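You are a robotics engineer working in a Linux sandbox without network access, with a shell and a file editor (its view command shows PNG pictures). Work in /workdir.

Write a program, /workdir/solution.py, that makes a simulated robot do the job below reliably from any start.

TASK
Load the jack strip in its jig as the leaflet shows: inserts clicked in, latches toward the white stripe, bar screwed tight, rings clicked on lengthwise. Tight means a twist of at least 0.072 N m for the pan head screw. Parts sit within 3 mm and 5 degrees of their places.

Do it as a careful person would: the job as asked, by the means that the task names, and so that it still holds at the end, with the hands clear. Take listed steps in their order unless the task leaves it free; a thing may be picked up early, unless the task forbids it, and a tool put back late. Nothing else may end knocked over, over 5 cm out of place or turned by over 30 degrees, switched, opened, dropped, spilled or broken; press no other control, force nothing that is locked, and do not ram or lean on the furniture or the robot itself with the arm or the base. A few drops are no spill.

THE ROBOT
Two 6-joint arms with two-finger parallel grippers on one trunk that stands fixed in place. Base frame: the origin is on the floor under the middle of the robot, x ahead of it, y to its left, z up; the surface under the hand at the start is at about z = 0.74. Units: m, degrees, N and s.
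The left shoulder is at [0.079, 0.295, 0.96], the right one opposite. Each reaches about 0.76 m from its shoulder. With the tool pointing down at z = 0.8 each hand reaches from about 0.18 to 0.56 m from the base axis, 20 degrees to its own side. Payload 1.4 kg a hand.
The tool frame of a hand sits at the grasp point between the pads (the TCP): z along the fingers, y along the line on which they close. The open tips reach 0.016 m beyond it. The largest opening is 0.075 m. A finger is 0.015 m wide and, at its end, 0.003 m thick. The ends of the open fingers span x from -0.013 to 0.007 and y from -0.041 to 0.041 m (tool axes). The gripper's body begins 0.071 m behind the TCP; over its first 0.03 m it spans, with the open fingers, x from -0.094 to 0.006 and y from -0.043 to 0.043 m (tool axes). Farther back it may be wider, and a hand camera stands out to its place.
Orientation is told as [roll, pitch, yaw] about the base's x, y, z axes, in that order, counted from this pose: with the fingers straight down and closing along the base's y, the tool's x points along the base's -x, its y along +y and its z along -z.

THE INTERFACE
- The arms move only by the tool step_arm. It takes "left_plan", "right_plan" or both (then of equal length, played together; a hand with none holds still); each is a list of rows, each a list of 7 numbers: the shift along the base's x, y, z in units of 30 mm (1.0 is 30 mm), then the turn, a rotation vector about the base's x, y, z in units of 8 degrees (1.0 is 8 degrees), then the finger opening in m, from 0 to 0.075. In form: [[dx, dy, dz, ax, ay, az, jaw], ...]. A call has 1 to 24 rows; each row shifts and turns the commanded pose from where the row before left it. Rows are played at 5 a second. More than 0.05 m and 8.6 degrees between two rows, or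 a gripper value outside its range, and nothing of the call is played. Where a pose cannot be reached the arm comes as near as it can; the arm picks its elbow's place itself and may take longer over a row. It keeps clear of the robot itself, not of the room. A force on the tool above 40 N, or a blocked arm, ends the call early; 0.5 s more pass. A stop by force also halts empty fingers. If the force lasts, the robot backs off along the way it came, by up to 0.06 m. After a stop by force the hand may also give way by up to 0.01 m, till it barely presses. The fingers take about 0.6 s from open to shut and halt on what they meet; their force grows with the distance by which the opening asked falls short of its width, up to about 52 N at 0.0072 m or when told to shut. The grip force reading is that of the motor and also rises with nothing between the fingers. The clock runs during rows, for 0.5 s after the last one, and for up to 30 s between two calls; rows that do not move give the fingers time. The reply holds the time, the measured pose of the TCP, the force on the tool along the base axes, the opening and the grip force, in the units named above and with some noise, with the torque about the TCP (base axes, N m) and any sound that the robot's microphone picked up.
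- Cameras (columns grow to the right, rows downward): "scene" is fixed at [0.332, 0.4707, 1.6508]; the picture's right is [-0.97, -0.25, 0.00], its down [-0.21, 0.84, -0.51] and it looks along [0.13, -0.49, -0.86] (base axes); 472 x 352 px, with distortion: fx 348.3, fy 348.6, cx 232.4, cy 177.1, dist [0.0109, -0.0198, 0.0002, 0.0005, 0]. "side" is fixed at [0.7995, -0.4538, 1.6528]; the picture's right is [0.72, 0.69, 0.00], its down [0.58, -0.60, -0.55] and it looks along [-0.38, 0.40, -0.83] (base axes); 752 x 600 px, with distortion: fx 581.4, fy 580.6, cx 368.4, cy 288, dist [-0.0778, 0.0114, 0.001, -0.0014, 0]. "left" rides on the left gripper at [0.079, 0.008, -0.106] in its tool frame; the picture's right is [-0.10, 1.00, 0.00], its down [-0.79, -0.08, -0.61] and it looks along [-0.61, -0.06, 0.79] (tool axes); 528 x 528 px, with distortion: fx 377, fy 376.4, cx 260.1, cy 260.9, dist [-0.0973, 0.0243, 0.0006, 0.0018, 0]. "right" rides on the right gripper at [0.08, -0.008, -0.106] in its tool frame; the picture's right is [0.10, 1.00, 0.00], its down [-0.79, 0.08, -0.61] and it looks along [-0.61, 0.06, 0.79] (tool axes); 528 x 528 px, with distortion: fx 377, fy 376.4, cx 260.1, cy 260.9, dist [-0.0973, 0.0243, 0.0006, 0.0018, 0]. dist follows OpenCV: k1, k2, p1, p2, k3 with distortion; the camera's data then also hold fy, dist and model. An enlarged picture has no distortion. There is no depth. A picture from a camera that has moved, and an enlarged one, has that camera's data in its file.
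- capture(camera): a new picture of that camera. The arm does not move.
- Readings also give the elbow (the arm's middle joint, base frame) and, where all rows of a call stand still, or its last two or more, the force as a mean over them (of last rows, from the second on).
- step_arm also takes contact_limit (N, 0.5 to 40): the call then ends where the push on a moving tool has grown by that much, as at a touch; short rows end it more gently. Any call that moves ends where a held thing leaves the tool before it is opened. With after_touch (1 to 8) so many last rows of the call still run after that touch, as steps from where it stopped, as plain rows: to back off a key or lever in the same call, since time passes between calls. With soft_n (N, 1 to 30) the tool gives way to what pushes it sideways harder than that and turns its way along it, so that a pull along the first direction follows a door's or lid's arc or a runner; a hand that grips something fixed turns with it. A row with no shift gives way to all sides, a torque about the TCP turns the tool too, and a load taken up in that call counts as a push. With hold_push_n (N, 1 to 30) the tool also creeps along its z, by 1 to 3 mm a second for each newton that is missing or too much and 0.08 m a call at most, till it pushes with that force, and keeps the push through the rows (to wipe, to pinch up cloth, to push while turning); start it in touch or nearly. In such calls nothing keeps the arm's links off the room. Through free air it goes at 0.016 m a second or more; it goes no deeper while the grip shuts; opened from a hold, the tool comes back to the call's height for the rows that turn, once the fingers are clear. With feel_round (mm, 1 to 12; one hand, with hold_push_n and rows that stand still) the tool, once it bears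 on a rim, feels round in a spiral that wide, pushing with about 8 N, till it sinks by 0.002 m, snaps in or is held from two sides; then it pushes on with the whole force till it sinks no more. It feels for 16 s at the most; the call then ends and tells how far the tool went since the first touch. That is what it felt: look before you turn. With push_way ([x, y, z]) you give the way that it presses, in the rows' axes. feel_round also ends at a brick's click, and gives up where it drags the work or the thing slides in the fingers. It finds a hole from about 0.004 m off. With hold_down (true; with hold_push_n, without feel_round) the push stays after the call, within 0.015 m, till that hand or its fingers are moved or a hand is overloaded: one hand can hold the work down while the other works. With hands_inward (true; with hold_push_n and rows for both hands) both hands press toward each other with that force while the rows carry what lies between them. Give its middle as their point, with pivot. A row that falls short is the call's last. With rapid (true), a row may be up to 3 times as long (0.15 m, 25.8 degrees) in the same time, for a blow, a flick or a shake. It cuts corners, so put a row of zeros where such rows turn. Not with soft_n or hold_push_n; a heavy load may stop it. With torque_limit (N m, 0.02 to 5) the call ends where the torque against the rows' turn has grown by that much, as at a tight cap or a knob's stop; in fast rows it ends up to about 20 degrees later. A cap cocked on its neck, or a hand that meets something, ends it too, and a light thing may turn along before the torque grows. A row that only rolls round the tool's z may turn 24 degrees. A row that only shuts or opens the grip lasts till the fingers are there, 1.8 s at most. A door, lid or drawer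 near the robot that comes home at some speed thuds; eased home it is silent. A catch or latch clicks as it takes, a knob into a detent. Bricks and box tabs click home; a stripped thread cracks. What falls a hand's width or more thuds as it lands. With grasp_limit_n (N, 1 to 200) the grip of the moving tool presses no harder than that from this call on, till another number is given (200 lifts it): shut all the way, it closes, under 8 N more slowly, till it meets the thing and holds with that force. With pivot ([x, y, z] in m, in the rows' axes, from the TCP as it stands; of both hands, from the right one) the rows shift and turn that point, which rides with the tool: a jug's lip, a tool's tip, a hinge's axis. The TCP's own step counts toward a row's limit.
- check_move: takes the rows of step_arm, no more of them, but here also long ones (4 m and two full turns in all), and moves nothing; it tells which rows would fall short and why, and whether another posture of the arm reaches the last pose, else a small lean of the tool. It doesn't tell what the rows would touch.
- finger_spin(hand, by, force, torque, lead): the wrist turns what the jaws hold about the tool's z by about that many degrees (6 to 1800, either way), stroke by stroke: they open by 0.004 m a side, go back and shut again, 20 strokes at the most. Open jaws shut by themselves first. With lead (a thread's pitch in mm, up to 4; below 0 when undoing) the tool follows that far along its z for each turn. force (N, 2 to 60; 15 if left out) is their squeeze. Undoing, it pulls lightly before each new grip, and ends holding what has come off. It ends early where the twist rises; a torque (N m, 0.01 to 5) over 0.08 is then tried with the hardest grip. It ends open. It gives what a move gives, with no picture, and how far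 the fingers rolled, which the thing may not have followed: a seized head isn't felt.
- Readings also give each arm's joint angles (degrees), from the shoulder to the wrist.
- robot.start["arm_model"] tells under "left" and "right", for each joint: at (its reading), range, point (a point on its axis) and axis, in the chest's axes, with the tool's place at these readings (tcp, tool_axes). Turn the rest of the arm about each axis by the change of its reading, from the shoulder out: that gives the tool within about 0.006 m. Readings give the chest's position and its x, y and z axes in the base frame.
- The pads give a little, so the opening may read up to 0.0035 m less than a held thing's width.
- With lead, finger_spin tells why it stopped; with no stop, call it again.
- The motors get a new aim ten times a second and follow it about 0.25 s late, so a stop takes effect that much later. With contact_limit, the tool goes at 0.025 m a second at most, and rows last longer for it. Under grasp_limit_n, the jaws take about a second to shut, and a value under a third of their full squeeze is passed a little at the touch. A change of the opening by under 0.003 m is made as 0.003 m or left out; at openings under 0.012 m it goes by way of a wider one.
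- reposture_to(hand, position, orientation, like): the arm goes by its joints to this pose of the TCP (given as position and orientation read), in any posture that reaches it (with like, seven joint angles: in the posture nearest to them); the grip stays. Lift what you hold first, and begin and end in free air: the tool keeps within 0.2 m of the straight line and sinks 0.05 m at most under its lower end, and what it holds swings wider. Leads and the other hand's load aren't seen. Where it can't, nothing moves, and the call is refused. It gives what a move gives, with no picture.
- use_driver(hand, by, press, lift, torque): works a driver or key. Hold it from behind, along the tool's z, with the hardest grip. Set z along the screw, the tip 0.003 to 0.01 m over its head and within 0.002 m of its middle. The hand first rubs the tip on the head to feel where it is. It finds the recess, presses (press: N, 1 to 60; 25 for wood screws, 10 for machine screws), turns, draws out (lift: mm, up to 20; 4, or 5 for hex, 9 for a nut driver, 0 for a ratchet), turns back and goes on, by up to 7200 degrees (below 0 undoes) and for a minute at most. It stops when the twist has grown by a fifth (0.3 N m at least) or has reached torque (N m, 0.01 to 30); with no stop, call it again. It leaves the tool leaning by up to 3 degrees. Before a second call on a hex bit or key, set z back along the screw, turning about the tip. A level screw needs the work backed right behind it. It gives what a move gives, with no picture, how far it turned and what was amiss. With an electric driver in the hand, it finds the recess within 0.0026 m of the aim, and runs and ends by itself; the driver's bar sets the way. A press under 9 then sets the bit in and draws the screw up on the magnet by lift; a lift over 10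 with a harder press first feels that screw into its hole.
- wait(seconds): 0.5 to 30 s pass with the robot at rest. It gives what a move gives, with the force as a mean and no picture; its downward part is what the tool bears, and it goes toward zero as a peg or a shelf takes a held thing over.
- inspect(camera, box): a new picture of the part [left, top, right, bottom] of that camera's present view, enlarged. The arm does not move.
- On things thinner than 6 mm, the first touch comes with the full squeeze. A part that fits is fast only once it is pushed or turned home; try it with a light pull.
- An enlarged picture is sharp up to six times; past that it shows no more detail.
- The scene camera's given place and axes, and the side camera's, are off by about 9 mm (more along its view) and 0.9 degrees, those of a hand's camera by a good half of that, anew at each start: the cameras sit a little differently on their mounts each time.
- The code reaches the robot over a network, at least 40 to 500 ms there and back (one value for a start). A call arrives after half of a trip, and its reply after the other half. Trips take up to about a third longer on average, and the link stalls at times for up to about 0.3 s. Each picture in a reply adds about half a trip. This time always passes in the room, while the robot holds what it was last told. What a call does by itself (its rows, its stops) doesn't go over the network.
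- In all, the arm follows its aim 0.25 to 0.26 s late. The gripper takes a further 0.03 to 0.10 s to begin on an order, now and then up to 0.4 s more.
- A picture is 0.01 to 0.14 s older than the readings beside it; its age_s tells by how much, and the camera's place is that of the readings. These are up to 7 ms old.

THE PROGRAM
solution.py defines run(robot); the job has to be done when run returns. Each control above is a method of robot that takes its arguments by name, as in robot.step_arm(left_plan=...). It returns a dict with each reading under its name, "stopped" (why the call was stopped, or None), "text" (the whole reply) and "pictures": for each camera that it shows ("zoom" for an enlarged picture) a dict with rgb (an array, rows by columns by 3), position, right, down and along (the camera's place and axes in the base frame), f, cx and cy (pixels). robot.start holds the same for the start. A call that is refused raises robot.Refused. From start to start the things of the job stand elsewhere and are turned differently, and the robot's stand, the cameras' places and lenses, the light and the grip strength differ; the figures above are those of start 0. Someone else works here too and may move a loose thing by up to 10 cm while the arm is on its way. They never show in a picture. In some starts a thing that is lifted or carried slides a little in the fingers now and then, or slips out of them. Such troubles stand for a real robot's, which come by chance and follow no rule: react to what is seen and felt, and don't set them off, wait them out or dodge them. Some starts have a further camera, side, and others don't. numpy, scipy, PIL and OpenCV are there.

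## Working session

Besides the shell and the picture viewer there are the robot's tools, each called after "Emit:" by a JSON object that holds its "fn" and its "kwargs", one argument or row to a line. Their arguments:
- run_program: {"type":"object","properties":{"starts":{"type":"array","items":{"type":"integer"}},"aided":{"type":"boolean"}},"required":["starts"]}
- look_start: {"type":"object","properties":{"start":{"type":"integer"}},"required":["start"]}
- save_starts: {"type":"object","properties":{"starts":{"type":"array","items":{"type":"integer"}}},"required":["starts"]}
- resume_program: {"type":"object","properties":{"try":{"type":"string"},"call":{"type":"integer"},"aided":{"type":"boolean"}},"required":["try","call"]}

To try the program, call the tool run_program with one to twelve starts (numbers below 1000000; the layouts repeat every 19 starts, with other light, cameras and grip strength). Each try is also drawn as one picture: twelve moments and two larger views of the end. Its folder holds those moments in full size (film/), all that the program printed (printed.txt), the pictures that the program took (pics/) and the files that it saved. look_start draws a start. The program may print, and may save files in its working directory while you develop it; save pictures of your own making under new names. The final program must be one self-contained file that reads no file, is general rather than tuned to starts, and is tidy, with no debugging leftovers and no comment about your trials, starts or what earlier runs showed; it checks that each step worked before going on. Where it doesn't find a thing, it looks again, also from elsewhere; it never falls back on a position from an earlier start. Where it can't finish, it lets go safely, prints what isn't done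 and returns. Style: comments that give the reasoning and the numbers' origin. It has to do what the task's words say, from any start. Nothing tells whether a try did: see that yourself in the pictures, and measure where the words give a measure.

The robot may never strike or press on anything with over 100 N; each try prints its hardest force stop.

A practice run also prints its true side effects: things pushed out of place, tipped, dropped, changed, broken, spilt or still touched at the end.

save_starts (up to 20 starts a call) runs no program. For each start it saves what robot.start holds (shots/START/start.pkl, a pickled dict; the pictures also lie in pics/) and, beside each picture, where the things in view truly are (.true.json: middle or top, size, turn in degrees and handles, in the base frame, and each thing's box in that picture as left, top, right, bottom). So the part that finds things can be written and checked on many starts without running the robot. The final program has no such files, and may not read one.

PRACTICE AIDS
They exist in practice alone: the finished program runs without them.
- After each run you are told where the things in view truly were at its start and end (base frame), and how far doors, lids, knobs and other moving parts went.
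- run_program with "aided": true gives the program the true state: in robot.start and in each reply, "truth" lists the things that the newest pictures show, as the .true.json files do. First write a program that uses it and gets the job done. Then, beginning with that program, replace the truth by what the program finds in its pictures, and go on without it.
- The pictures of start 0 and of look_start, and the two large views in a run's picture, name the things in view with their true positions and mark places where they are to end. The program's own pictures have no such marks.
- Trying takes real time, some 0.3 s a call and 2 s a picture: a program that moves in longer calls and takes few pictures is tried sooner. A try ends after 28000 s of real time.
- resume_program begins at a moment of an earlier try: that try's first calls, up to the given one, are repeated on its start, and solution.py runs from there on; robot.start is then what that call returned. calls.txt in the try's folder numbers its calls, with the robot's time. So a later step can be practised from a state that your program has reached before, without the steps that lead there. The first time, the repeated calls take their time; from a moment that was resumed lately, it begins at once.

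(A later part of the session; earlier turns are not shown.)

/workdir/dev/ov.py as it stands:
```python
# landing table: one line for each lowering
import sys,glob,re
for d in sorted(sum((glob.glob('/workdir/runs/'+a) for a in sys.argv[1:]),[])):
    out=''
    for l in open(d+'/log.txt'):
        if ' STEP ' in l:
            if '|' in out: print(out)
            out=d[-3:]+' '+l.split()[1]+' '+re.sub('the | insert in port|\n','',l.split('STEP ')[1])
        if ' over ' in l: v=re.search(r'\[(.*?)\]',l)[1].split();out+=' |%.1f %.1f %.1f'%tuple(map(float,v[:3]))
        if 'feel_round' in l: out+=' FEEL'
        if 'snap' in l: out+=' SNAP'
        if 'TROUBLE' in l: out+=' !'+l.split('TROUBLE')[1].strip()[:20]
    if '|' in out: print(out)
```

Emit:
{"fn": "run_program", "kwargs": {
  "starts": [35,36,37,38,39,40,41,42,43,44,45,46],
  "aided": true
}}

```text
start 35: the program ran to its end; ended at 2616 s after 1645 calls; force stops 0; side effects: none; picture: runs/019_start35/film.png
truly, at the start (base frame, m): cable support bar middle [0.562, 0.195, 0.746], turned 2.0 degrees; blue data jack middle [0.384, 0.261, 0.755], turned -79.0 degrees; yellow phone jack middle [0.349, -0.141, 0.755], turned -65.0 degrees; white coax coupler middle [0.434, 0.284, 0.757], turned -123.0 degrees; blue data jack middle [0.555, -0.173, 0.755], turned 23.0 degrees; green fiber coupler middle [0.411, -0.238, 0.756], turned -114.0 degrees; red alarm jack middle [0.485, 0.284, 0.755], turned 98.0 degrees; blue data jack middle [0.535, 0.285, 0.755], turned -109.0 degrees; white coax coupler middle [0.611, -0.153, 0.757], turned -61.0 degrees; yellow phone jack middle [0.455, -0.225, 0.755], turned 34.0 degrees; green fiber coupler middle [0.433, -0.317, 0.756], turned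 -76.0 degrees; pan head screw middle [0.6, 0.36, 0.757], turned -90.0 degrees; orange cable ring middle [0.6, -0.245, 0.762], turned 0.0 degrees; orange cable ring middle [0.6, -0.295, 0.762], turned 0.0 degrees; cross screwdriver middle [0.519, -0.417, 0.755], turned -4.0 degrees
truly, at the end (base frame, m): cable support bar middle [0.505, -0.001, 0.809], turned -90.0 degrees; blue data jack middle [0.505, 0.029, 0.776], turned -90.0 degrees; yellow phone jack middle [0.505, 0.068, 0.776], turned -90.0 degrees; white coax coupler middle [0.505, 0.048, 0.778], turned -90.0 degrees; blue data jack middle [0.505, -0.03, 0.776], turned -90.0 degrees; green fiber coupler middle [0.505, 0.009, 0.777], turned -90.0 degrees; red alarm jack middle [0.505, -0.01, 0.776], turned -91.0 degrees; blue data jack middle [0.505, 0.087, 0.776], turned -90.0 degrees; white coax coupler middle [0.505, -0.049, 0.778], turned -90.0 degrees; yellow phone jack middle [0.505, -0.069, 0.776], turned -90.0 degrees; green fiber coupler middle [0.505, -0.088, 0.777], turned -90.0 degrees; pan head screw middle [0.505, 0.112, 0.804], turned 97.0 degrees; orange cable ring middle [0.505, 0.049, 0.825], turned 90.0 degrees; orange cable ring middle [0.505, -0.051, 0.825], turned 90.0 degrees; cross screwdriver middle [0.519, -0.417, 0.755], turned -4.0 degrees
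the bar: no hand can get a grip on it
the bar: it missed its pockets
the bar: it missed its pockets
the right ring: it missed its hole
the right ring: it missed its hole
the right ring: it missed its hole
the right ring: it missed its hole
the right ring: it missed its hole
the right ring: it missed its hole
the right ring: it missed its hole
the right ring: it missed its hole
All done.

start 36: the program ran to its end; ended at 2106 s after 1254 calls; force stops 0; side effects: none; picture: runs/019_start36/film.png
truly, at the start (base frame, m): cable support bar middle [0.591, 0.211, 0.746], turned 0.0 degrees; blue data jack middle [0.372, 0.293, 0.755], turned -97.0 degrees; yellow phone jack middle [0.355, -0.106, 0.755], turned -99.0 degrees; white coax coupler middle [0.436, 0.244, 0.757], turned -80.0 degrees; blue data jack middle [0.454, -0.179, 0.755], turned -22.0 degrees; green fiber coupler middle [0.355, -0.321, 0.756], turned -129.0 degrees; red alarm jack middle [0.436, 0.288, 0.755], turned 72.0 degrees; blue data jack middle [0.5, 0.361, 0.755], turned -98.0 degrees; white coax coupler middle [0.415, -0.267, 0.757], turned -69.0 degrees; yellow phone jack middle [0.462, -0.302, 0.755], turned 3.0 degrees; green fiber coupler middle [0.55, -0.284, 0.756], turned -95.0 degrees; pan head screw middle [0.6, 0.36, 0.757], turned -90.0 degrees; orange cable ring middle [0.6, -0.245, 0.762], turned 0.0 degrees; pan head screw middle [0.6, 0.31, 0.757], turned -90.0 degrees; orange cable ring middle [0.6, -0.295, 0.762], turned 0.0 degrees; jack strip middle [0.505, 0.0, 0.784], turned -90.0 degrees
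truly, at the end (base frame, m): cable support bar middle [0.506, -0.001, 0.809], turned -90.0 degrees; blue data jack middle [0.505, 0.029, 0.776], turned -90.0 degrees; yellow phone jack middle [0.505, 0.068, 0.777], turned -90.0 degrees; white coax coupler middle [0.505, 0.048, 0.778], turned -90.0 degrees; blue data jack middle [0.505, -0.03, 0.776], turned -91.0 degrees; green fiber coupler middle [0.505, -0.088, 0.777], turned -90.0 degrees; red alarm jack middle [0.505, -0.01, 0.776], turned -90.0 degrees; blue data jack middle [0.505, 0.087, 0.776], turned -90.0 degrees; white coax coupler middle [0.505, -0.049, 0.778], turned -90.0 degrees; yellow phone jack middle [0.505, -0.069, 0.776], turned -90.0 degrees; green fiber coupler middle [0.505, 0.009, 0.777], turned -90.0 degrees; pan head screw middle [0.505, 0.111, 0.804], turned -130.0 degrees; orange cable ring middle [0.506, 0.049, 0.825], turned 91.0 degrees; pan head screw middle [0.505, -0.113, 0.804], turned -111.0 degrees; orange cable ring middle [0.505, -0.051, 0.825], turned 90.0 degrees; cross screwdriver middle [0.511, -0.423, 0.755], turned -16.0 degrees
All done.

start 37: the program ran to its end; ended at 2524 s after 1653 calls; force stops 0; side effects: none; picture: runs/019_start37/film.png
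truly, at the start (base frame, m): cable support bar middle [0.489, 0.23, 0.746], turned -6.0 degrees; blue data jack middle [0.429, 0.294, 0.755], turned -100.0 degrees; yellow phone jack middle [0.534, -0.227, 0.755], turned -104.0 degrees; white coax coupler middle [0.541, 0.352, 0.757], turned -83.0 degrees; blue data jack middle [0.354, -0.261, 0.755], turned 11.0 degrees; green fiber coupler middle [0.398, -0.317, 0.756], turned -112.0 degrees; red alarm jack middle [0.482, 0.279, 0.755], turned 94.0 degrees; blue data jack middle [0.548, 0.28, 0.755], turned -111.0 degrees; white coax coupler middle [0.583, -0.132, 0.757], turned -105.0 degrees; yellow phone jack middle [0.49, -0.316, 0.755], turned -12.0 degrees; green fiber coupler middle [0.549, -0.302, 0.756], turned -91.0 degrees; pan head screw middle [0.6, 0.36, 0.757], turned -90.0 degrees; orange cable ring middle [0.6, -0.245, 0.762], turned 0.0 degrees; pan head screw middle [0.6, 0.31, 0.757], turned -90.0 degrees; orange cable ring middle [0.6, -0.295, 0.762], turned 0.0 degrees; cross screwdriver middle [0.603, -0.429, 0.755], turned -3.0 degrees
truly, at the end (base frame, m): cable support bar middle [0.505, -0.001, 0.809], turned -90.0 degrees; blue data jack middle [0.505, 0.087, 0.776], turned -91.0 degrees; yellow phone jack middle [0.505, 0.068, 0.776], turned -90.0 degrees; white coax coupler middle [0.505, 0.048, 0.778], turned -90.0 degrees; blue data jack middle [0.505, -0.03, 0.776], turned -90.0 degrees; green fiber coupler middle [0.505, -0.088, 0.777], turned -90.0 degrees; red alarm jack middle [0.505, -0.01, 0.776], turned -90.0 degrees; blue data jack middle [0.505, 0.029, 0.776], turned -90.0 degrees; white coax coupler middle [0.505, -0.049, 0.778], turned -91.0 degrees; yellow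 phone jack middle [0.504, -0.069, 0.776], turned -90.0 degrees; green fiber coupler middle [0.505, 0.009, 0.777], turned -90.0 degrees; pan head screw middle [0.505, 0.112, 0.804], turned 85.0 degrees; orange cable ring middle [0.505, 0.049, 0.825], turned 89.0 degrees; pan head screw middle [0.505, -0.112, 0.804], turned -123.0 degrees; orange cable ring middle [0.505, -0.051, 0.825], turned 89.0 degrees; cross screwdriver middle [0.603, -0.429, 0.755], turned -3.0 degrees
the yellow insert in port 2: it missed its hole
the green insert in port 5: it missed its hole
the green insert in port 5: it missed its hole
the green insert in port 5: it missed its hole
the bar: no hand can get a grip on it
the bar: it missed its pockets
the bar: it missed its pockets
All done.

start 38: the program ran to its end; ended at 2718 s after 1552 calls; force stops 0; side effects: none; picture: runs/019_start38/film.png
truly, at the start (base frame, m): cable support bar middle [0.46, 0.203, 0.746], turned 1.0 degrees; blue data jack middle [0.405, 0.258, 0.755], turned -94.0 degrees; yellow phone jack middle [0.41, -0.199, 0.755], turned -84.0 degrees; white coax coupler middle [0.541, 0.343, 0.757], turned -69.0 degrees; blue data jack middle [0.368, -0.307, 0.755], turned 1.0 degrees; green fiber coupler middle [0.481, -0.373, 0.756], turned -111.0 degrees; red alarm jack middle [0.443, 0.278, 0.755], turned 86.0 degrees; blue data jack middle [0.375, 0.334, 0.755], turned -137.0 degrees; white coax coupler middle [0.664, -0.112, 0.757], turned -57.0 degrees; yellow phone jack middle [0.436, -0.318, 0.755], turned 7.0 degrees; green fiber coupler middle [0.555, -0.288, 0.756], turned -84.0 degrees; pan head screw middle [0.6, 0.36, 0.757], turned -90.0 degrees; orange cable ring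 middle [0.6, -0.245, 0.762], turned 0.0 degrees; pan head screw middle [0.6, 0.31, 0.757], turned -90.0 degrees; orange cable ring middle [0.6, -0.295, 0.762], turned 0.0 degrees; jack strip middle [0.505, 0.0, 0.784], turned -90.0 degrees
truly, at the end (base frame, m): cable support bar middle [0.505, 0.0, 0.809], turned -90.0 degrees; blue data jack middle [0.505, 0.029, 0.776], turned -91.0 degrees; yellow phone jack middle [0.505, 0.068, 0.776], turned -90.0 degrees; white coax coupler middle [0.505, -0.049, 0.778], turned -90.0 degrees; blue data jack middle [0.505, -0.029, 0.776], turned -91.0 degrees; green fiber coupler middle [0.505, -0.088, 0.777], turned -90.0 degrees; red alarm jack middle [0.505, -0.01, 0.777], turned -90.0 degrees; blue data jack middle [0.505, 0.088, 0.775], turned -90.0 degrees; white coax coupler middle [0.505, 0.049, 0.778], turned -90.0 degrees; yellow phone jack middle [0.505, -0.068, 0.776], turned -90.0 degrees; green fiber coupler middle [0.505, 0.01, 0.777], turned -90.0 degrees; pan head screw middle [0.505, 0.112, 0.804], turned -147.0 degrees; orange cable ring middle [0.505, 0.05, 0.825], turned 89.0 degrees; pan head screw middle [0.505, -0.112, 0.804], turned -158.0 degrees; orange cable ring middle [0.505, -0.05, 0.825], turned 90.0 degrees
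the white insert in port 8: no hand can get a grip on it
the bar: the left arm was stopped on its way
the bar: an end is not down in its pocket
the bar: an end is not down in its pocket
the right ring: it missed its hole
All done.

start 39: the program ran to its end; ended at 3311 s after 2049 calls; force stops 0; side effects: none; picture: runs/019_start39/film.png
truly, at the start (base frame, m): cable support bar middle [0.518, 0.201, 0.746], turned 3.0 degrees; blue data jack middle [0.475, 0.277, 0.755], turned -111.0 degrees; yellow phone jack middle [0.374, -0.161, 0.755], turned -98.0 degrees; white coax coupler middle [0.403, 0.245, 0.757], turned -115.0 degrees; blue data jack middle [0.411, -0.19, 0.755], turned 4.0 degrees; green fiber coupler middle [0.415, -0.238, 0.756], turned -100.0 degrees; red alarm jack middle [0.516, 0.27, 0.755], turned 59.0 degrees; blue data jack middle [0.517, 0.343, 0.755], turned -114.0 degrees; white coax coupler middle [0.419, -0.14, 0.757], turned -69.0 degrees; yellow phone jack middle [0.511, -0.232, 0.755], turned 4.0 degrees; green fiber coupler middle [0.627, -0.174, 0.756], turned -97.0 degrees; pan head screw middle [0.6, 0.36, 0.757], turned -90.0 degrees; orange cable ring middle [0.6, -0.245, 0.762], turned 0.0 degrees; pan head screw middle [0.6, 0.31, 0.757], turned -90.0 degrees; orange cable ring middle [0.6, -0.295, 0.762], turned 0.0 degrees; jack strip middle [0.505, 0.0, 0.784], turned -90.0 degrees
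truly, at the end (base frame, m): cable support bar middle [0.505, 0.001, 0.809], turned -90.0 degrees; blue data jack middle [0.505, 0.029, 0.776], turned -89.0 degrees; yellow phone jack middle [0.505, 0.069, 0.776], turned -91.0 degrees; white coax coupler middle [0.505, 0.049, 0.778], turned -90.0 degrees; blue data jack middle [0.505, -0.029, 0.775], turned -90.0 degrees; green fiber coupler middle [0.505, -0.088, 0.777], turned -90.0 degrees; red alarm jack middle [0.505, -0.009, 0.776], turned -89.0 degrees; blue data jack middle [0.505, 0.088, 0.776], turned -90.0 degrees; white coax coupler middle [0.505, -0.049, 0.778], turned -90.0 degrees; yellow phone jack middle [0.505, -0.068, 0.776], turned -90.0 degrees; green fiber coupler middle [0.505, 0.01, 0.777], turned -90.0 degrees; pan head screw middle [0.505, 0.112, 0.804], turned 174.0 degrees; orange cable ring middle [0.505, 0.051, 0.825], turned 89.0 degrees; pan head screw middle [0.505, -0.112, 0.804], turned -156.0 degrees; orange cable ring middle [0.504, -0.049, 0.825], turned 90.0 degrees; cross screwdriver middle [0.527, -0.436, 0.755], turned 23.0 degrees
the blue insert in port 4: it is no longer where it was seen
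the green insert in port 5: it missed its hole
the green insert in port 10: it did not click
the white insert in port 3: it landed on something
the white insert in port 3: it did not click
the white insert in port 3: it did not click
the white insert in port 3: it is no longer where it was seen
the white insert in port 3: it missed its hole
the white insert in port 3: it landed on something
the white insert in port 3: it is no longer where it was seen
the left ring: it missed its hole
All done.

start 40: the program ran to its end; ended at 2398 s after 1431 calls; force stops 1, the hardest at 40 N; side effects: none; picture: runs/019_start40/film.png
truly, at the start (base frame, m): cable support bar middle [0.519, 0.194, 0.746], turned 16.0 degrees; blue data jack middle [0.452, 0.286, 0.755], turned -56.0 degrees; yellow phone jack middle [0.437, -0.252, 0.755], turned -42.0 degrees; white coax coupler middle [0.536, 0.346, 0.757], turned -77.0 degrees; blue data jack middle [0.495, -0.26, 0.755], turned 11.0 degrees; green fiber coupler middle [0.341, -0.252, 0.756], turned -112.0 degrees; red alarm jack middle [0.507, 0.267, 0.755], turned 71.0 degrees; blue data jack middle [0.489, 0.345, 0.755], turned -136.0 degrees; white coax coupler middle [0.609, -0.145, 0.757], turned -90.0 degrees; yellow phone jack middle [0.466, -0.348, 0.755], turned -8.0 degrees; green fiber coupler middle [0.548, -0.199, 0.756], turned -106.0 degrees; pan head screw middle [0.6, 0.36, 0.757], turned -90.0 degrees; orange cable ring middle [0.6, -0.245, 0.762], turned 0.0 degrees; pan head screw middle [0.6, 0.31, 0.757], turned -90.0 degrees; orange cable ring middle [0.6, -0.295, 0.762], turned 0.0 degrees; cross screwdriver middle [0.584, -0.434, 0.755], turned -20.0 degrees
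truly, at the end (base frame, m): cable support bar middle [0.505, -0.001, 0.809], turned -90.0 degrees; blue data jack middle [0.505, 0.029, 0.776], turned -89.0 degrees; yellow phone jack middle [0.505, 0.068, 0.776], turned -90.0 degrees; white coax coupler middle [0.505, 0.048, 0.778], turned -90.0 degrees; blue data jack middle [0.505, -0.03, 0.776], turned -90.0 degrees; green fiber coupler middle [0.505, -0.088, 0.777], turned -90.0 degrees; red alarm jack middle [0.505, -0.01, 0.776], turned -90.0 degrees; blue data jack middle [0.505, 0.087, 0.776], turned -90.0 degrees; white coax coupler middle [0.505, -0.049, 0.778], turned -90.0 degrees; yellow phone jack middle [0.505, -0.069, 0.776], turned -89.0 degrees; green fiber coupler middle [0.505, 0.009, 0.777], turned -91.0 degrees; pan head screw middle [0.505, 0.112, 0.804], turned -102.0 degrees; orange cable ring middle [0.505, 0.049, 0.825], turned 90.0 degrees; pan head screw middle [0.505, -0.112, 0.804], turned 142.0 degrees; orange cable ring middle [0.505, -0.051, 0.825], turned 90.0 degrees; cross screwdriver middle [0.584, -0.434, 0.755], turned -20.0 degrees
the right ring: it missed its hole
All done.

start 41: the program ran to its end; ended at 1039 s after 617 calls; force stops 2, the hardest at 51 N; side effects: op panel was pushed out of place; picture: runs/019_start41/film.png
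truly, at the start (base frame, m): cable support bar middle [0.508, 0.218, 0.746], turned 3.0 degrees; blue data jack middle [0.439, 0.285, 0.755], turned -79.0 degrees; yellow phone jack middle [0.558, -0.176, 0.755], turned -104.0 degrees; white coax coupler middle [0.526, 0.316, 0.757], turned -123.0 degrees; blue data jack middle [0.379, -0.221, 0.755], turned 11.0 degrees; green fiber coupler middle [0.466, -0.348, 0.756], turned -121.0 degrees; red alarm jack middle [0.523, 0.263, 0.755], turned 84.0 degrees; blue data jack middle [0.342, 0.293, 0.755], turned -118.0 degrees; white coax coupler middle [0.645, -0.209, 0.757], turned -77.0 degrees; yellow phone jack middle [0.422, -0.323, 0.755], turned -31.0 degrees; green fiber coupler middle [0.398, -0.275, 0.756], turned -74.0 degrees; pan head screw middle [0.6, 0.36, 0.757], turned -90.0 degrees; orange cable ring middle [0.6, -0.245, 0.762], turned 0.0 degrees; pan head screw middle [0.6, 0.31, 0.757], turned -90.0 degrees; orange cable ring middle [0.6, -0.295, 0.762], turned 0.0 degrees; cross screwdriver middle [0.471, -0.41, 0.755], turned 6.0 degrees
truly, at the end (base frame, m): cable support bar middle [0.508, 0.218, 0.746], turned 3.0 degrees; blue data jack middle [0.368, 0.023, 0.758], turned -63.0 degrees; yellow phone jack middle [0.348, 0.061, 0.756], turned -64.0 degrees; white coax coupler middle [0.526, 0.316, 0.757], turned -123.0 degrees; blue data jack middle [0.392, -0.027, 0.756], turned -64.0 degrees; green fiber coupler middle [0.466, -0.348, 0.756], turned -121.0 degrees; red alarm jack middle [0.383, -0.01, 0.756], turned -65.0 degrees; blue data jack middle [0.34, 0.078, 0.757], turned -64.0 degrees; white coax coupler middle [0.645, -0.209, 0.757], turned -77.0 degrees; yellow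 phone jack middle [0.409, -0.062, 0.756], turned -64.0 degrees; green fiber coupler middle [0.328, -0.009, 0.748], turned -136.0 degrees; pan head screw middle [0.6, 0.36, 0.757], turned -90.0 degrees; orange cable ring middle [0.6, -0.245, 0.762], turned 0.0 degrees; pan head screw middle [0.6, 0.31, 0.757], turned -90.0 degrees; orange cable ring middle [0.6, -0.295, 0.762], turned 0.0 degrees; cross screwdriver middle [0.471, -0.41, 0.755], turned 6.0 degrees
the green insert in port 5: it is no longer where it was seen
the green insert in port 5: it did not click
the green insert in port 5: it did not click
the green insert in port 5: it did not click
the green insert in port 5: it did not click
the green insert in port 5: it did not click
the green insert in port 5: it did not click
the green insert in port 5: it did not click
the green insert in port 5: it is no longer where it was seen
the green insert in port 5: it is no longer where it was seen
gave up on the green insert in port 5
Not done: the green insert in port 5, the green insert in port 10, the white insert in port 3, the white insert in port 8, the bar, the left screw, the right screw, the left ring, the right ring

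start 42: the program ran to its end; ended at 2890 s after 1705 calls; force stops 0; side effects: none; picture: runs/019_start42/film.png
truly, at the start (base frame, m): cable support bar middle [0.532, 0.198, 0.746], turned -19.0 degrees; blue data jack middle [0.355, 0.176, 0.755], turned -103.0 degrees; yellow phone jack middle [0.403, -0.26, 0.755], turned -73.0 degrees; white coax coupler middle [0.544, 0.359, 0.757], turned -76.0 degrees; blue data jack middle [0.491, -0.306, 0.755], turned 6.0 degrees; green fiber coupler middle [0.409, -0.314, 0.756], turned -119.0 degrees; red alarm jack middle [0.48, 0.283, 0.755], turned 72.0 degrees; blue data jack middle [0.428, 0.32, 0.755], turned -111.0 degrees; white coax coupler middle [0.628, -0.153, 0.757], turned -80.0 degrees; yellow phone jack middle [0.543, -0.343, 0.755], turned -12.0 degrees; green fiber coupler middle [0.552, -0.301, 0.756], turned -61.0 degrees; pan head screw middle [0.6, 0.36, 0.757], turned -90.0 degrees; orange cable ring middle [0.6, -0.245, 0.762], turned 0.0 degrees; pan head screw middle [0.6, 0.31, 0.757], turned -90.0 degrees; orange cable ring middle [0.6, -0.295, 0.762], turned 0.0 degrees; cross screwdriver middle [0.557, -0.428, 0.755], turned -12.0 degrees
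truly, at the end (base frame, m): cable support bar middle [0.505, -0.001, 0.809], turned -90.0 degrees; blue data jack middle [0.505, 0.029, 0.775], turned -90.0 degrees; yellow phone jack middle [0.505, 0.068, 0.776], turned -90.0 degrees; white coax coupler middle [0.505, 0.048, 0.778], turned -91.0 degrees; blue data jack middle [0.505, -0.03, 0.776], turned -90.0 degrees; green fiber coupler middle [0.505, -0.088, 0.777], turned -90.0 degrees; red alarm jack middle [0.505, -0.01, 0.776], turned -90.0 degrees; blue data jack middle [0.505, 0.087, 0.776], turned -90.0 degrees; white coax coupler middle [0.505, -0.049, 0.778], turned -90.0 degrees; yellow phone jack middle [0.505, -0.069, 0.776], turned -89.0 degrees; green fiber coupler middle [0.505, 0.009, 0.777], turned -90.0 degrees; pan head screw middle [0.505, 0.112, 0.804], turned -157.0 degrees; orange cable ring middle [0.505, 0.049, 0.825], turned 90.0 degrees; pan head screw middle [0.505, -0.112, 0.804], turned -160.0 degrees; orange cable ring middle [0.505, -0.051, 0.825], turned 90.0 degrees; cross screwdriver middle [0.557, -0.428, 0.755], turned -12.0 degrees
the bar: no hand can get a grip on it
the bar: no hand can get a grip on it
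the bar: no hand can get a grip on it
the bar: it missed its pockets
the bar: it missed its pockets
the bar: it missed its pockets
the left ring: it did not click
All done.

start 43: the program ran to its end; ended at 2384 s after 1451 calls; force stops 0; side effects: none; picture: runs/019_start43/film.png
truly, at the start (base frame, m): cable support bar middle [0.525, 0.188, 0.746], turned -14.0 degrees; blue data jack middle [0.35, 0.286, 0.755], turned -58.0 degrees; yellow phone jack middle [0.432, -0.268, 0.755], turned -81.0 degrees; white coax coupler middle [0.413, 0.362, 0.757], turned -84.0 degrees; blue data jack middle [0.486, -0.22, 0.755], turned -2.0 degrees; green fiber coupler middle [0.421, -0.369, 0.756], turned -69.0 degrees; red alarm jack middle [0.47, 0.257, 0.755], turned 89.0 degrees; blue data jack middle [0.447, 0.314, 0.755], turned -128.0 degrees; white coax coupler middle [0.641, -0.145, 0.757], turned -105.0 degrees; yellow phone jack middle [0.471, -0.324, 0.755], turned 5.0 degrees; green fiber coupler middle [0.541, -0.304, 0.756], turned -78.0 degrees; orange cable ring middle [0.6, -0.245, 0.762], turned 0.0 degrees; pan head screw middle [0.6, 0.31, 0.757], turned -90.0 degrees; orange cable ring middle [0.6, -0.295, 0.762], turned 0.0 degrees; jack strip middle [0.505, 0.0, 0.784], turned -90.0 degrees; cross screwdriver middle [0.513, -0.453, 0.755], turned -5.0 degrees
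truly, at the end (base frame, m): cable support bar middle [0.505, 0.0, 0.809], turned -90.0 degrees; blue data jack middle [0.505, 0.029, 0.776], turned -90.0 degrees; yellow phone jack middle [0.505, 0.068, 0.776], turned -90.0 degrees; white coax coupler middle [0.505, 0.049, 0.778], turned -90.0 degrees; blue data jack middle [0.505, -0.029, 0.776], turned -90.0 degrees; green fiber coupler middle [0.505, -0.088, 0.777], turned -90.0 degrees; red alarm jack middle [0.505, -0.01, 0.776], turned -89.0 degrees; blue data jack middle [0.505, 0.088, 0.776], turned -90.0 degrees; white coax coupler middle [0.505, -0.049, 0.778], turned -90.0 degrees; yellow phone jack middle [0.505, -0.068, 0.776], turned -90.0 degrees; green fiber coupler middle [0.505, 0.01, 0.777], turned -90.0 degrees; orange cable ring middle [0.505, 0.05, 0.825], turned 90.0 degrees; pan head screw middle [0.505, -0.112, 0.804], turned -95.0 degrees; orange cable ring middle [0.505, -0.05, 0.825], turned 91.0 degrees; cross screwdriver middle [0.513, -0.453, 0.755], turned -5.0 degrees
the white insert in port 3: no hand can get a grip on it
the white insert in port 3: no hand can get a grip on it
the white insert in port 3: it missed its hole
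All done.

start 44: the program ran to its end; ended at 2743 s after 1548 calls; force stops 0; side effects: none; picture: runs/019_start44/film.png
truly, at the start (base frame, m): cable support bar middle [0.559, 0.192, 0.746], turned -20.0 degrees; blue data jack middle [0.55, 0.316, 0.755], turned -82.0 degrees; yellow phone jack middle [0.584, -0.161, 0.755], turned -83.0 degrees; white coax coupler middle [0.399, 0.301, 0.757], turned -111.0 degrees; blue data jack middle [0.395, -0.273, 0.755], turned 11.0 degrees; green fiber coupler middle [0.425, -0.336, 0.756], turned -117.0 degrees; red alarm jack middle [0.45, 0.278, 0.755], turned 63.0 degrees; blue data jack middle [0.501, 0.316, 0.755], turned -121.0 degrees; white coax coupler middle [0.663, -0.201, 0.757], turned -53.0 degrees; yellow phone jack middle [0.482, -0.323, 0.755], turned -1.0 degrees; green fiber coupler middle [0.519, -0.217, 0.756], turned -127.0 degrees; pan head screw middle [0.6, 0.36, 0.757], turned -90.0 degrees; orange cable ring middle [0.6, -0.245, 0.762], turned 0.0 degrees; pan head screw middle [0.6, 0.31, 0.757], turned -90.0 degrees; orange cable ring middle [0.6, -0.295, 0.762], turned 0.0 degrees; cross screwdriver middle [0.489, -0.413, 0.755], turned -15.0 degrees
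truly, at the end (base frame, m): cable support bar middle [0.505, 0.0, 0.809], turned -90.0 degrees; blue data jack middle [0.505, 0.087, 0.776], turned -90.0 degrees; yellow phone jack middle [0.505, 0.068, 0.776], turned -90.0 degrees; white coax coupler middle [0.505, 0.048, 0.778], turned -90.0 degrees; blue data jack middle [0.505, -0.03, 0.776], turned -90.0 degrees; green fiber coupler middle [0.505, -0.088, 0.777], turned -90.0 degrees; red alarm jack middle [0.505, -0.01, 0.776], turned -90.0 degrees; blue data jack middle [0.505, 0.029, 0.776], turned -90.0 degrees; white coax coupler middle [0.505, -0.049, 0.778], turned -90.0 degrees; yellow phone jack middle [0.505, -0.069, 0.776], turned -90.0 degrees; green fiber coupler middle [0.505, 0.009, 0.777], turned -89.0 degrees; pan head screw middle [0.505, 0.112, 0.804], turned 151.0 degrees; orange cable ring middle [0.505, 0.05, 0.825], turned 90.0 degrees; pan head screw middle [0.505, -0.112, 0.804], turned -173.0 degrees; orange cable ring middle [0.505, -0.05, 0.825], turned 90.0 degrees; cross screwdriver middle [0.489, -0.413, 0.755], turned -15.0 degrees
the green insert in port 5: it did not click
the bar: it is no longer where it was seen
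the bar: no hand can get a grip on it
the bar: it missed its pockets
All done.

start 45: the program ran to its end; ended at 2758 s after 1518 calls; force stops 0; side effects: none; picture: runs/019_start45/film.png
truly, at the start (base frame, m): cable support bar middle [0.518, 0.228, 0.746], turned -6.0 degrees; blue data jack middle [0.404, 0.278, 0.755], turned -77.0 degrees; yellow phone jack middle [0.424, -0.221, 0.755], turned -89.0 degrees; white coax coupler middle [0.468, 0.374, 0.757], turned -93.0 degrees; blue data jack middle [0.342, -0.274, 0.755], turned 4.0 degrees; green fiber coupler middle [0.412, -0.359, 0.756], turned -107.0 degrees; red alarm jack middle [0.536, 0.284, 0.755], turned 110.0 degrees; blue data jack middle [0.415, 0.354, 0.755], turned -76.0 degrees; white coax coupler middle [0.536, -0.221, 0.757], turned -56.0 degrees; yellow phone jack middle [0.492, -0.253, 0.755], turned 20.0 degrees; green fiber coupler middle [0.657, -0.201, 0.756], turned -102.0 degrees; pan head screw middle [0.6, 0.36, 0.757], turned -90.0 degrees; orange cable ring middle [0.6, -0.245, 0.762], turned 0.0 degrees; pan head screw middle [0.6, 0.31, 0.757], turned -90.0 degrees; orange cable ring middle [0.6, -0.295, 0.762], turned 0.0 degrees; cross screwdriver middle [0.651, -0.432, 0.755], turned 19.0 degrees
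truly, at the end (base frame, m): cable support bar middle [0.505, 0.0, 0.81], turned -90.0 degrees; blue data jack middle [0.505, 0.029, 0.776], turned -90.0 degrees; yellow phone jack middle [0.505, 0.068, 0.777], turned -90.0 degrees; white coax coupler middle [0.505, 0.049, 0.778], turned -90.0 degrees; blue data jack middle [0.505, -0.029, 0.776], turned -90.0 degrees; green fiber coupler middle [0.505, -0.088, 0.777], turned -90.0 degrees; red alarm jack middle [0.505, -0.01, 0.776], turned -91.0 degrees; blue data jack middle [0.505, 0.088, 0.776], turned -90.0 degrees; white coax coupler middle [0.505, -0.049, 0.778], turned -90.0 degrees; yellow phone jack middle [0.505, -0.068, 0.776], turned -91.0 degrees; green fiber coupler middle [0.505, 0.01, 0.777], turned -90.0 degrees; pan head screw middle [0.505, 0.112, 0.804], turned -154.0 degrees; orange cable ring middle [0.505, 0.05, 0.825], turned 90.0 degrees; pan head screw middle [0.505, -0.112, 0.804], turned -98.0 degrees; orange cable ring middle [0.505, -0.05, 0.825], turned 89.0 degrees
the green insert in port 10: it did not click
the green insert in port 10: it did not click
the green insert in port 10: it did not click
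the right ring: it missed its hole
the right ring: it missed its hole
All done.

start 46: the program ran to its end; ended at 2209 s after 1348 calls; force stops 0; side effects: none; picture: runs/019_start46/film.png
truly, at the start (base frame, m): cable support bar middle [0.528, 0.209, 0.746], turned -7.0 degrees; blue data jack middle [0.366, 0.177, 0.755], turned -77.0 degrees; yellow phone jack middle [0.597, -0.125, 0.755], turned -57.0 degrees; white coax coupler middle [0.533, 0.35, 0.757], turned -103.0 degrees; blue data jack middle [0.355, -0.296, 0.755], turned 16.0 degrees; green fiber coupler middle [0.441, -0.35, 0.756], turned -95.0 degrees; red alarm jack middle [0.548, 0.313, 0.755], turned 88.0 degrees; blue data jack middle [0.358, 0.279, 0.755], turned -91.0 degrees; white coax coupler middle [0.41, -0.109, 0.757], turned -56.0 degrees; yellow phone jack middle [0.509, -0.242, 0.755], turned 4.0 degrees; green fiber coupler middle [0.548, -0.247, 0.756], turned -76.0 degrees; pan head screw middle [0.6, 0.36, 0.757], turned -90.0 degrees; orange cable ring middle [0.6, -0.245, 0.762], turned 0.0 degrees; pan head screw middle [0.6, 0.31, 0.757], turned -90.0 degrees; orange cable ring middle [0.6, -0.295, 0.762], turned 0.0 degrees; cross screwdriver middle [0.675, -0.417, 0.755], turned 8.0 degrees
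truly, at the end (base frame, m): cable support bar middle [0.505, 0.0, 0.809], turned -90.0 degrees; blue data jack middle [0.505, 0.029, 0.776], turned -88.0 degrees; yellow phone jack middle [0.505, 0.068, 0.776], turned -89.0 degrees; white coax coupler middle [0.505, 0.049, 0.778], turned -90.0 degrees; blue data jack middle [0.505, -0.029, 0.776], turned -90.0 degrees; green fiber coupler middle [0.505, -0.088, 0.777], turned -89.0 degrees; red alarm jack middle [0.505, -0.01, 0.776], turned -90.0 degrees; blue data jack middle [0.505, 0.088, 0.776], turned -90.0 degrees; white coax coupler middle [0.505, -0.049, 0.778], turned -90.0 degrees; yellow phone jack middle [0.505, -0.068, 0.776], turned -90.0 degrees; green fiber coupler middle [0.505, 0.01, 0.777], turned -90.0 degrees; pan head screw middle [0.505, 0.112, 0.804], turned 11.0 degrees; orange cable ring middle [0.505, 0.05, 0.825], turned 91.0 degrees; pan head screw middle [0.505, -0.112, 0.804], turned -125.0 degrees; orange cable ring middle [0.505, -0.05, 0.825], turned 90.0 degrees
the left ring: it missed its hole
All done.
```

```bash
cd /workdir && cp -r src old/src4 && cd dev && python3 ov.py '019*' | grep '!' | grep -v 'bar\|ring' | cut -c1-150
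```

```text
t37 c240 yellow 2 0 |1.4 1.0 8.0 |1.4 1.0 8.0 |1.4 1.0 8.0 |1.4 1.1 8.0 FEEL |0.2 1.9 8.2 !it missed its hole
t37 c359 green 5 0 |0.4 0.4 7.3 |0.4 0.4 7.3 |0.4 0.4 7.2 |0.4 0.4 7.2 FEEL |0.2 0.1 7.4 !it missed its hole
t37 c394 green 5 1 |-0.7 0.4 7.8 |-0.7 0.3 7.8 |-0.6 0.3 7.7 |-0.6 0.3 7.6 FEEL |-0.3 0.4 7.7 !it missed its hole
t37 c425 green 5 2 |0.5 0.6 7.5 |0.5 0.6 7.4 |0.5 0.6 7.4 |0.5 0.6 7.4 FEEL |0.5 0.3 7.5 !it missed its hole
t39 c348 green 5 0 |-4.4 -1.7 8.7 |-2.6 1.6 7.2 |-1.8 1.5 7.3 |-1.9 1.4 7.2 |-1.7 1.6 7.3 FEEL |0.3 1.0 7.4 !it missed its hole
t39 c478 green 10 0 |0.3 0.4 2.5 !it did not click
t39 c525 white 3 0 |4.9 -15.9 8.5 |-0.9 -14.6 10.3 |1.0 6.8 9.9 !it landed on somethi
t39 c600 white 3 1 |0.7 -0.1 8.5 |-0.4 -0.2 7.0 |-0.1 -0.6 6.7 |0.0 -0.5 6.6 |0.2 -0.5 6.5 FEEL |4.6 -12.2 -2.3 !it did not click
t39 c651 white 3 2 |0.8 -0.8 7.4 |-0.9 -0.1 3.9 !it did not click
t39 c700 white 3 4 |-5.6 -15.2 7.7 |-5.7 -14.3 7.8 |-5.5 -14.6 8.5 |-4.7 -13.1 9.2 FEEL |3.9 -13.0 6.7 !it missed its hole
t39 c753 white 3 5 |16.8 -2.6 15.1 !it landed on somethi
t41 c336 green 5 1 |0.1 0.3 5.4 |-0.1 0.3 3.9 !it did not click
t41 c390 green 5 2 |-0.4 -2.7 0.8 !it did not click
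t41 c417 green 5 3 |0.1 0.4 3.3 !it did not click
t41 c455 green 5 4 |-0.1 -0.1 4.6 !it did not click
t41 c501 green 5 5 |0.1 0.5 3.6 !it did not click
t41 c524 green 5 6 |1.0 0.1 3.7 !it did not click
t41 c545 green 5 7 |-0.9 0.7 2.0 !it did not click
t43 c446 white 3 2 |1.5 -1.0 9.5 |-1.2 1.9 7.2 |-0.6 1.6 7.3 |-0.5 1.4 7.3 |-0.4 1.4 7.2 FEEL |3.9 -1.3 7.2 !it missed its hole
t44 c337 green 5 0 |-1.1 0.8 8.2 |1.7 -0.6 8.2 |0.3 0.5 6.1 |0.1 0.9 4.8 |-0.2 1.1 1.5 !it did not click
t45 c392 green 10 0 |0.1 -0.2 6.9 |0.1 -0.0 5.4 |-0.2 -0.1 2.6 !it did not click
t45 c434 green 10 1 |-0.4 0.0 1.6 !it did not click
t45 c455 green 10 2 |0.3 0.4 3.5 !it did not click
```

```bash
cd /workdir; ls; wc -l src/*
```

```text
build.py
dev
ed.py
mont.py
old
pics
runs
shots
solution.py
src
start0
tr.py
    10 src/00_head.py
    34 src/05_dev.py
    74 src/10_geometry.py
   132 src/20_shapes.py
   173 src/30_parts.py
   181 src/40_vision.py
    48 src/45_colours.py
   253 src/50_arm.py
    84 src/60_ground.py
   305 src/70_bench.py
   106 src/80_plans.py
   291 src/85_hands.py
   258 src/90_job.py
    15 src/95_run.py
  1964 total
```

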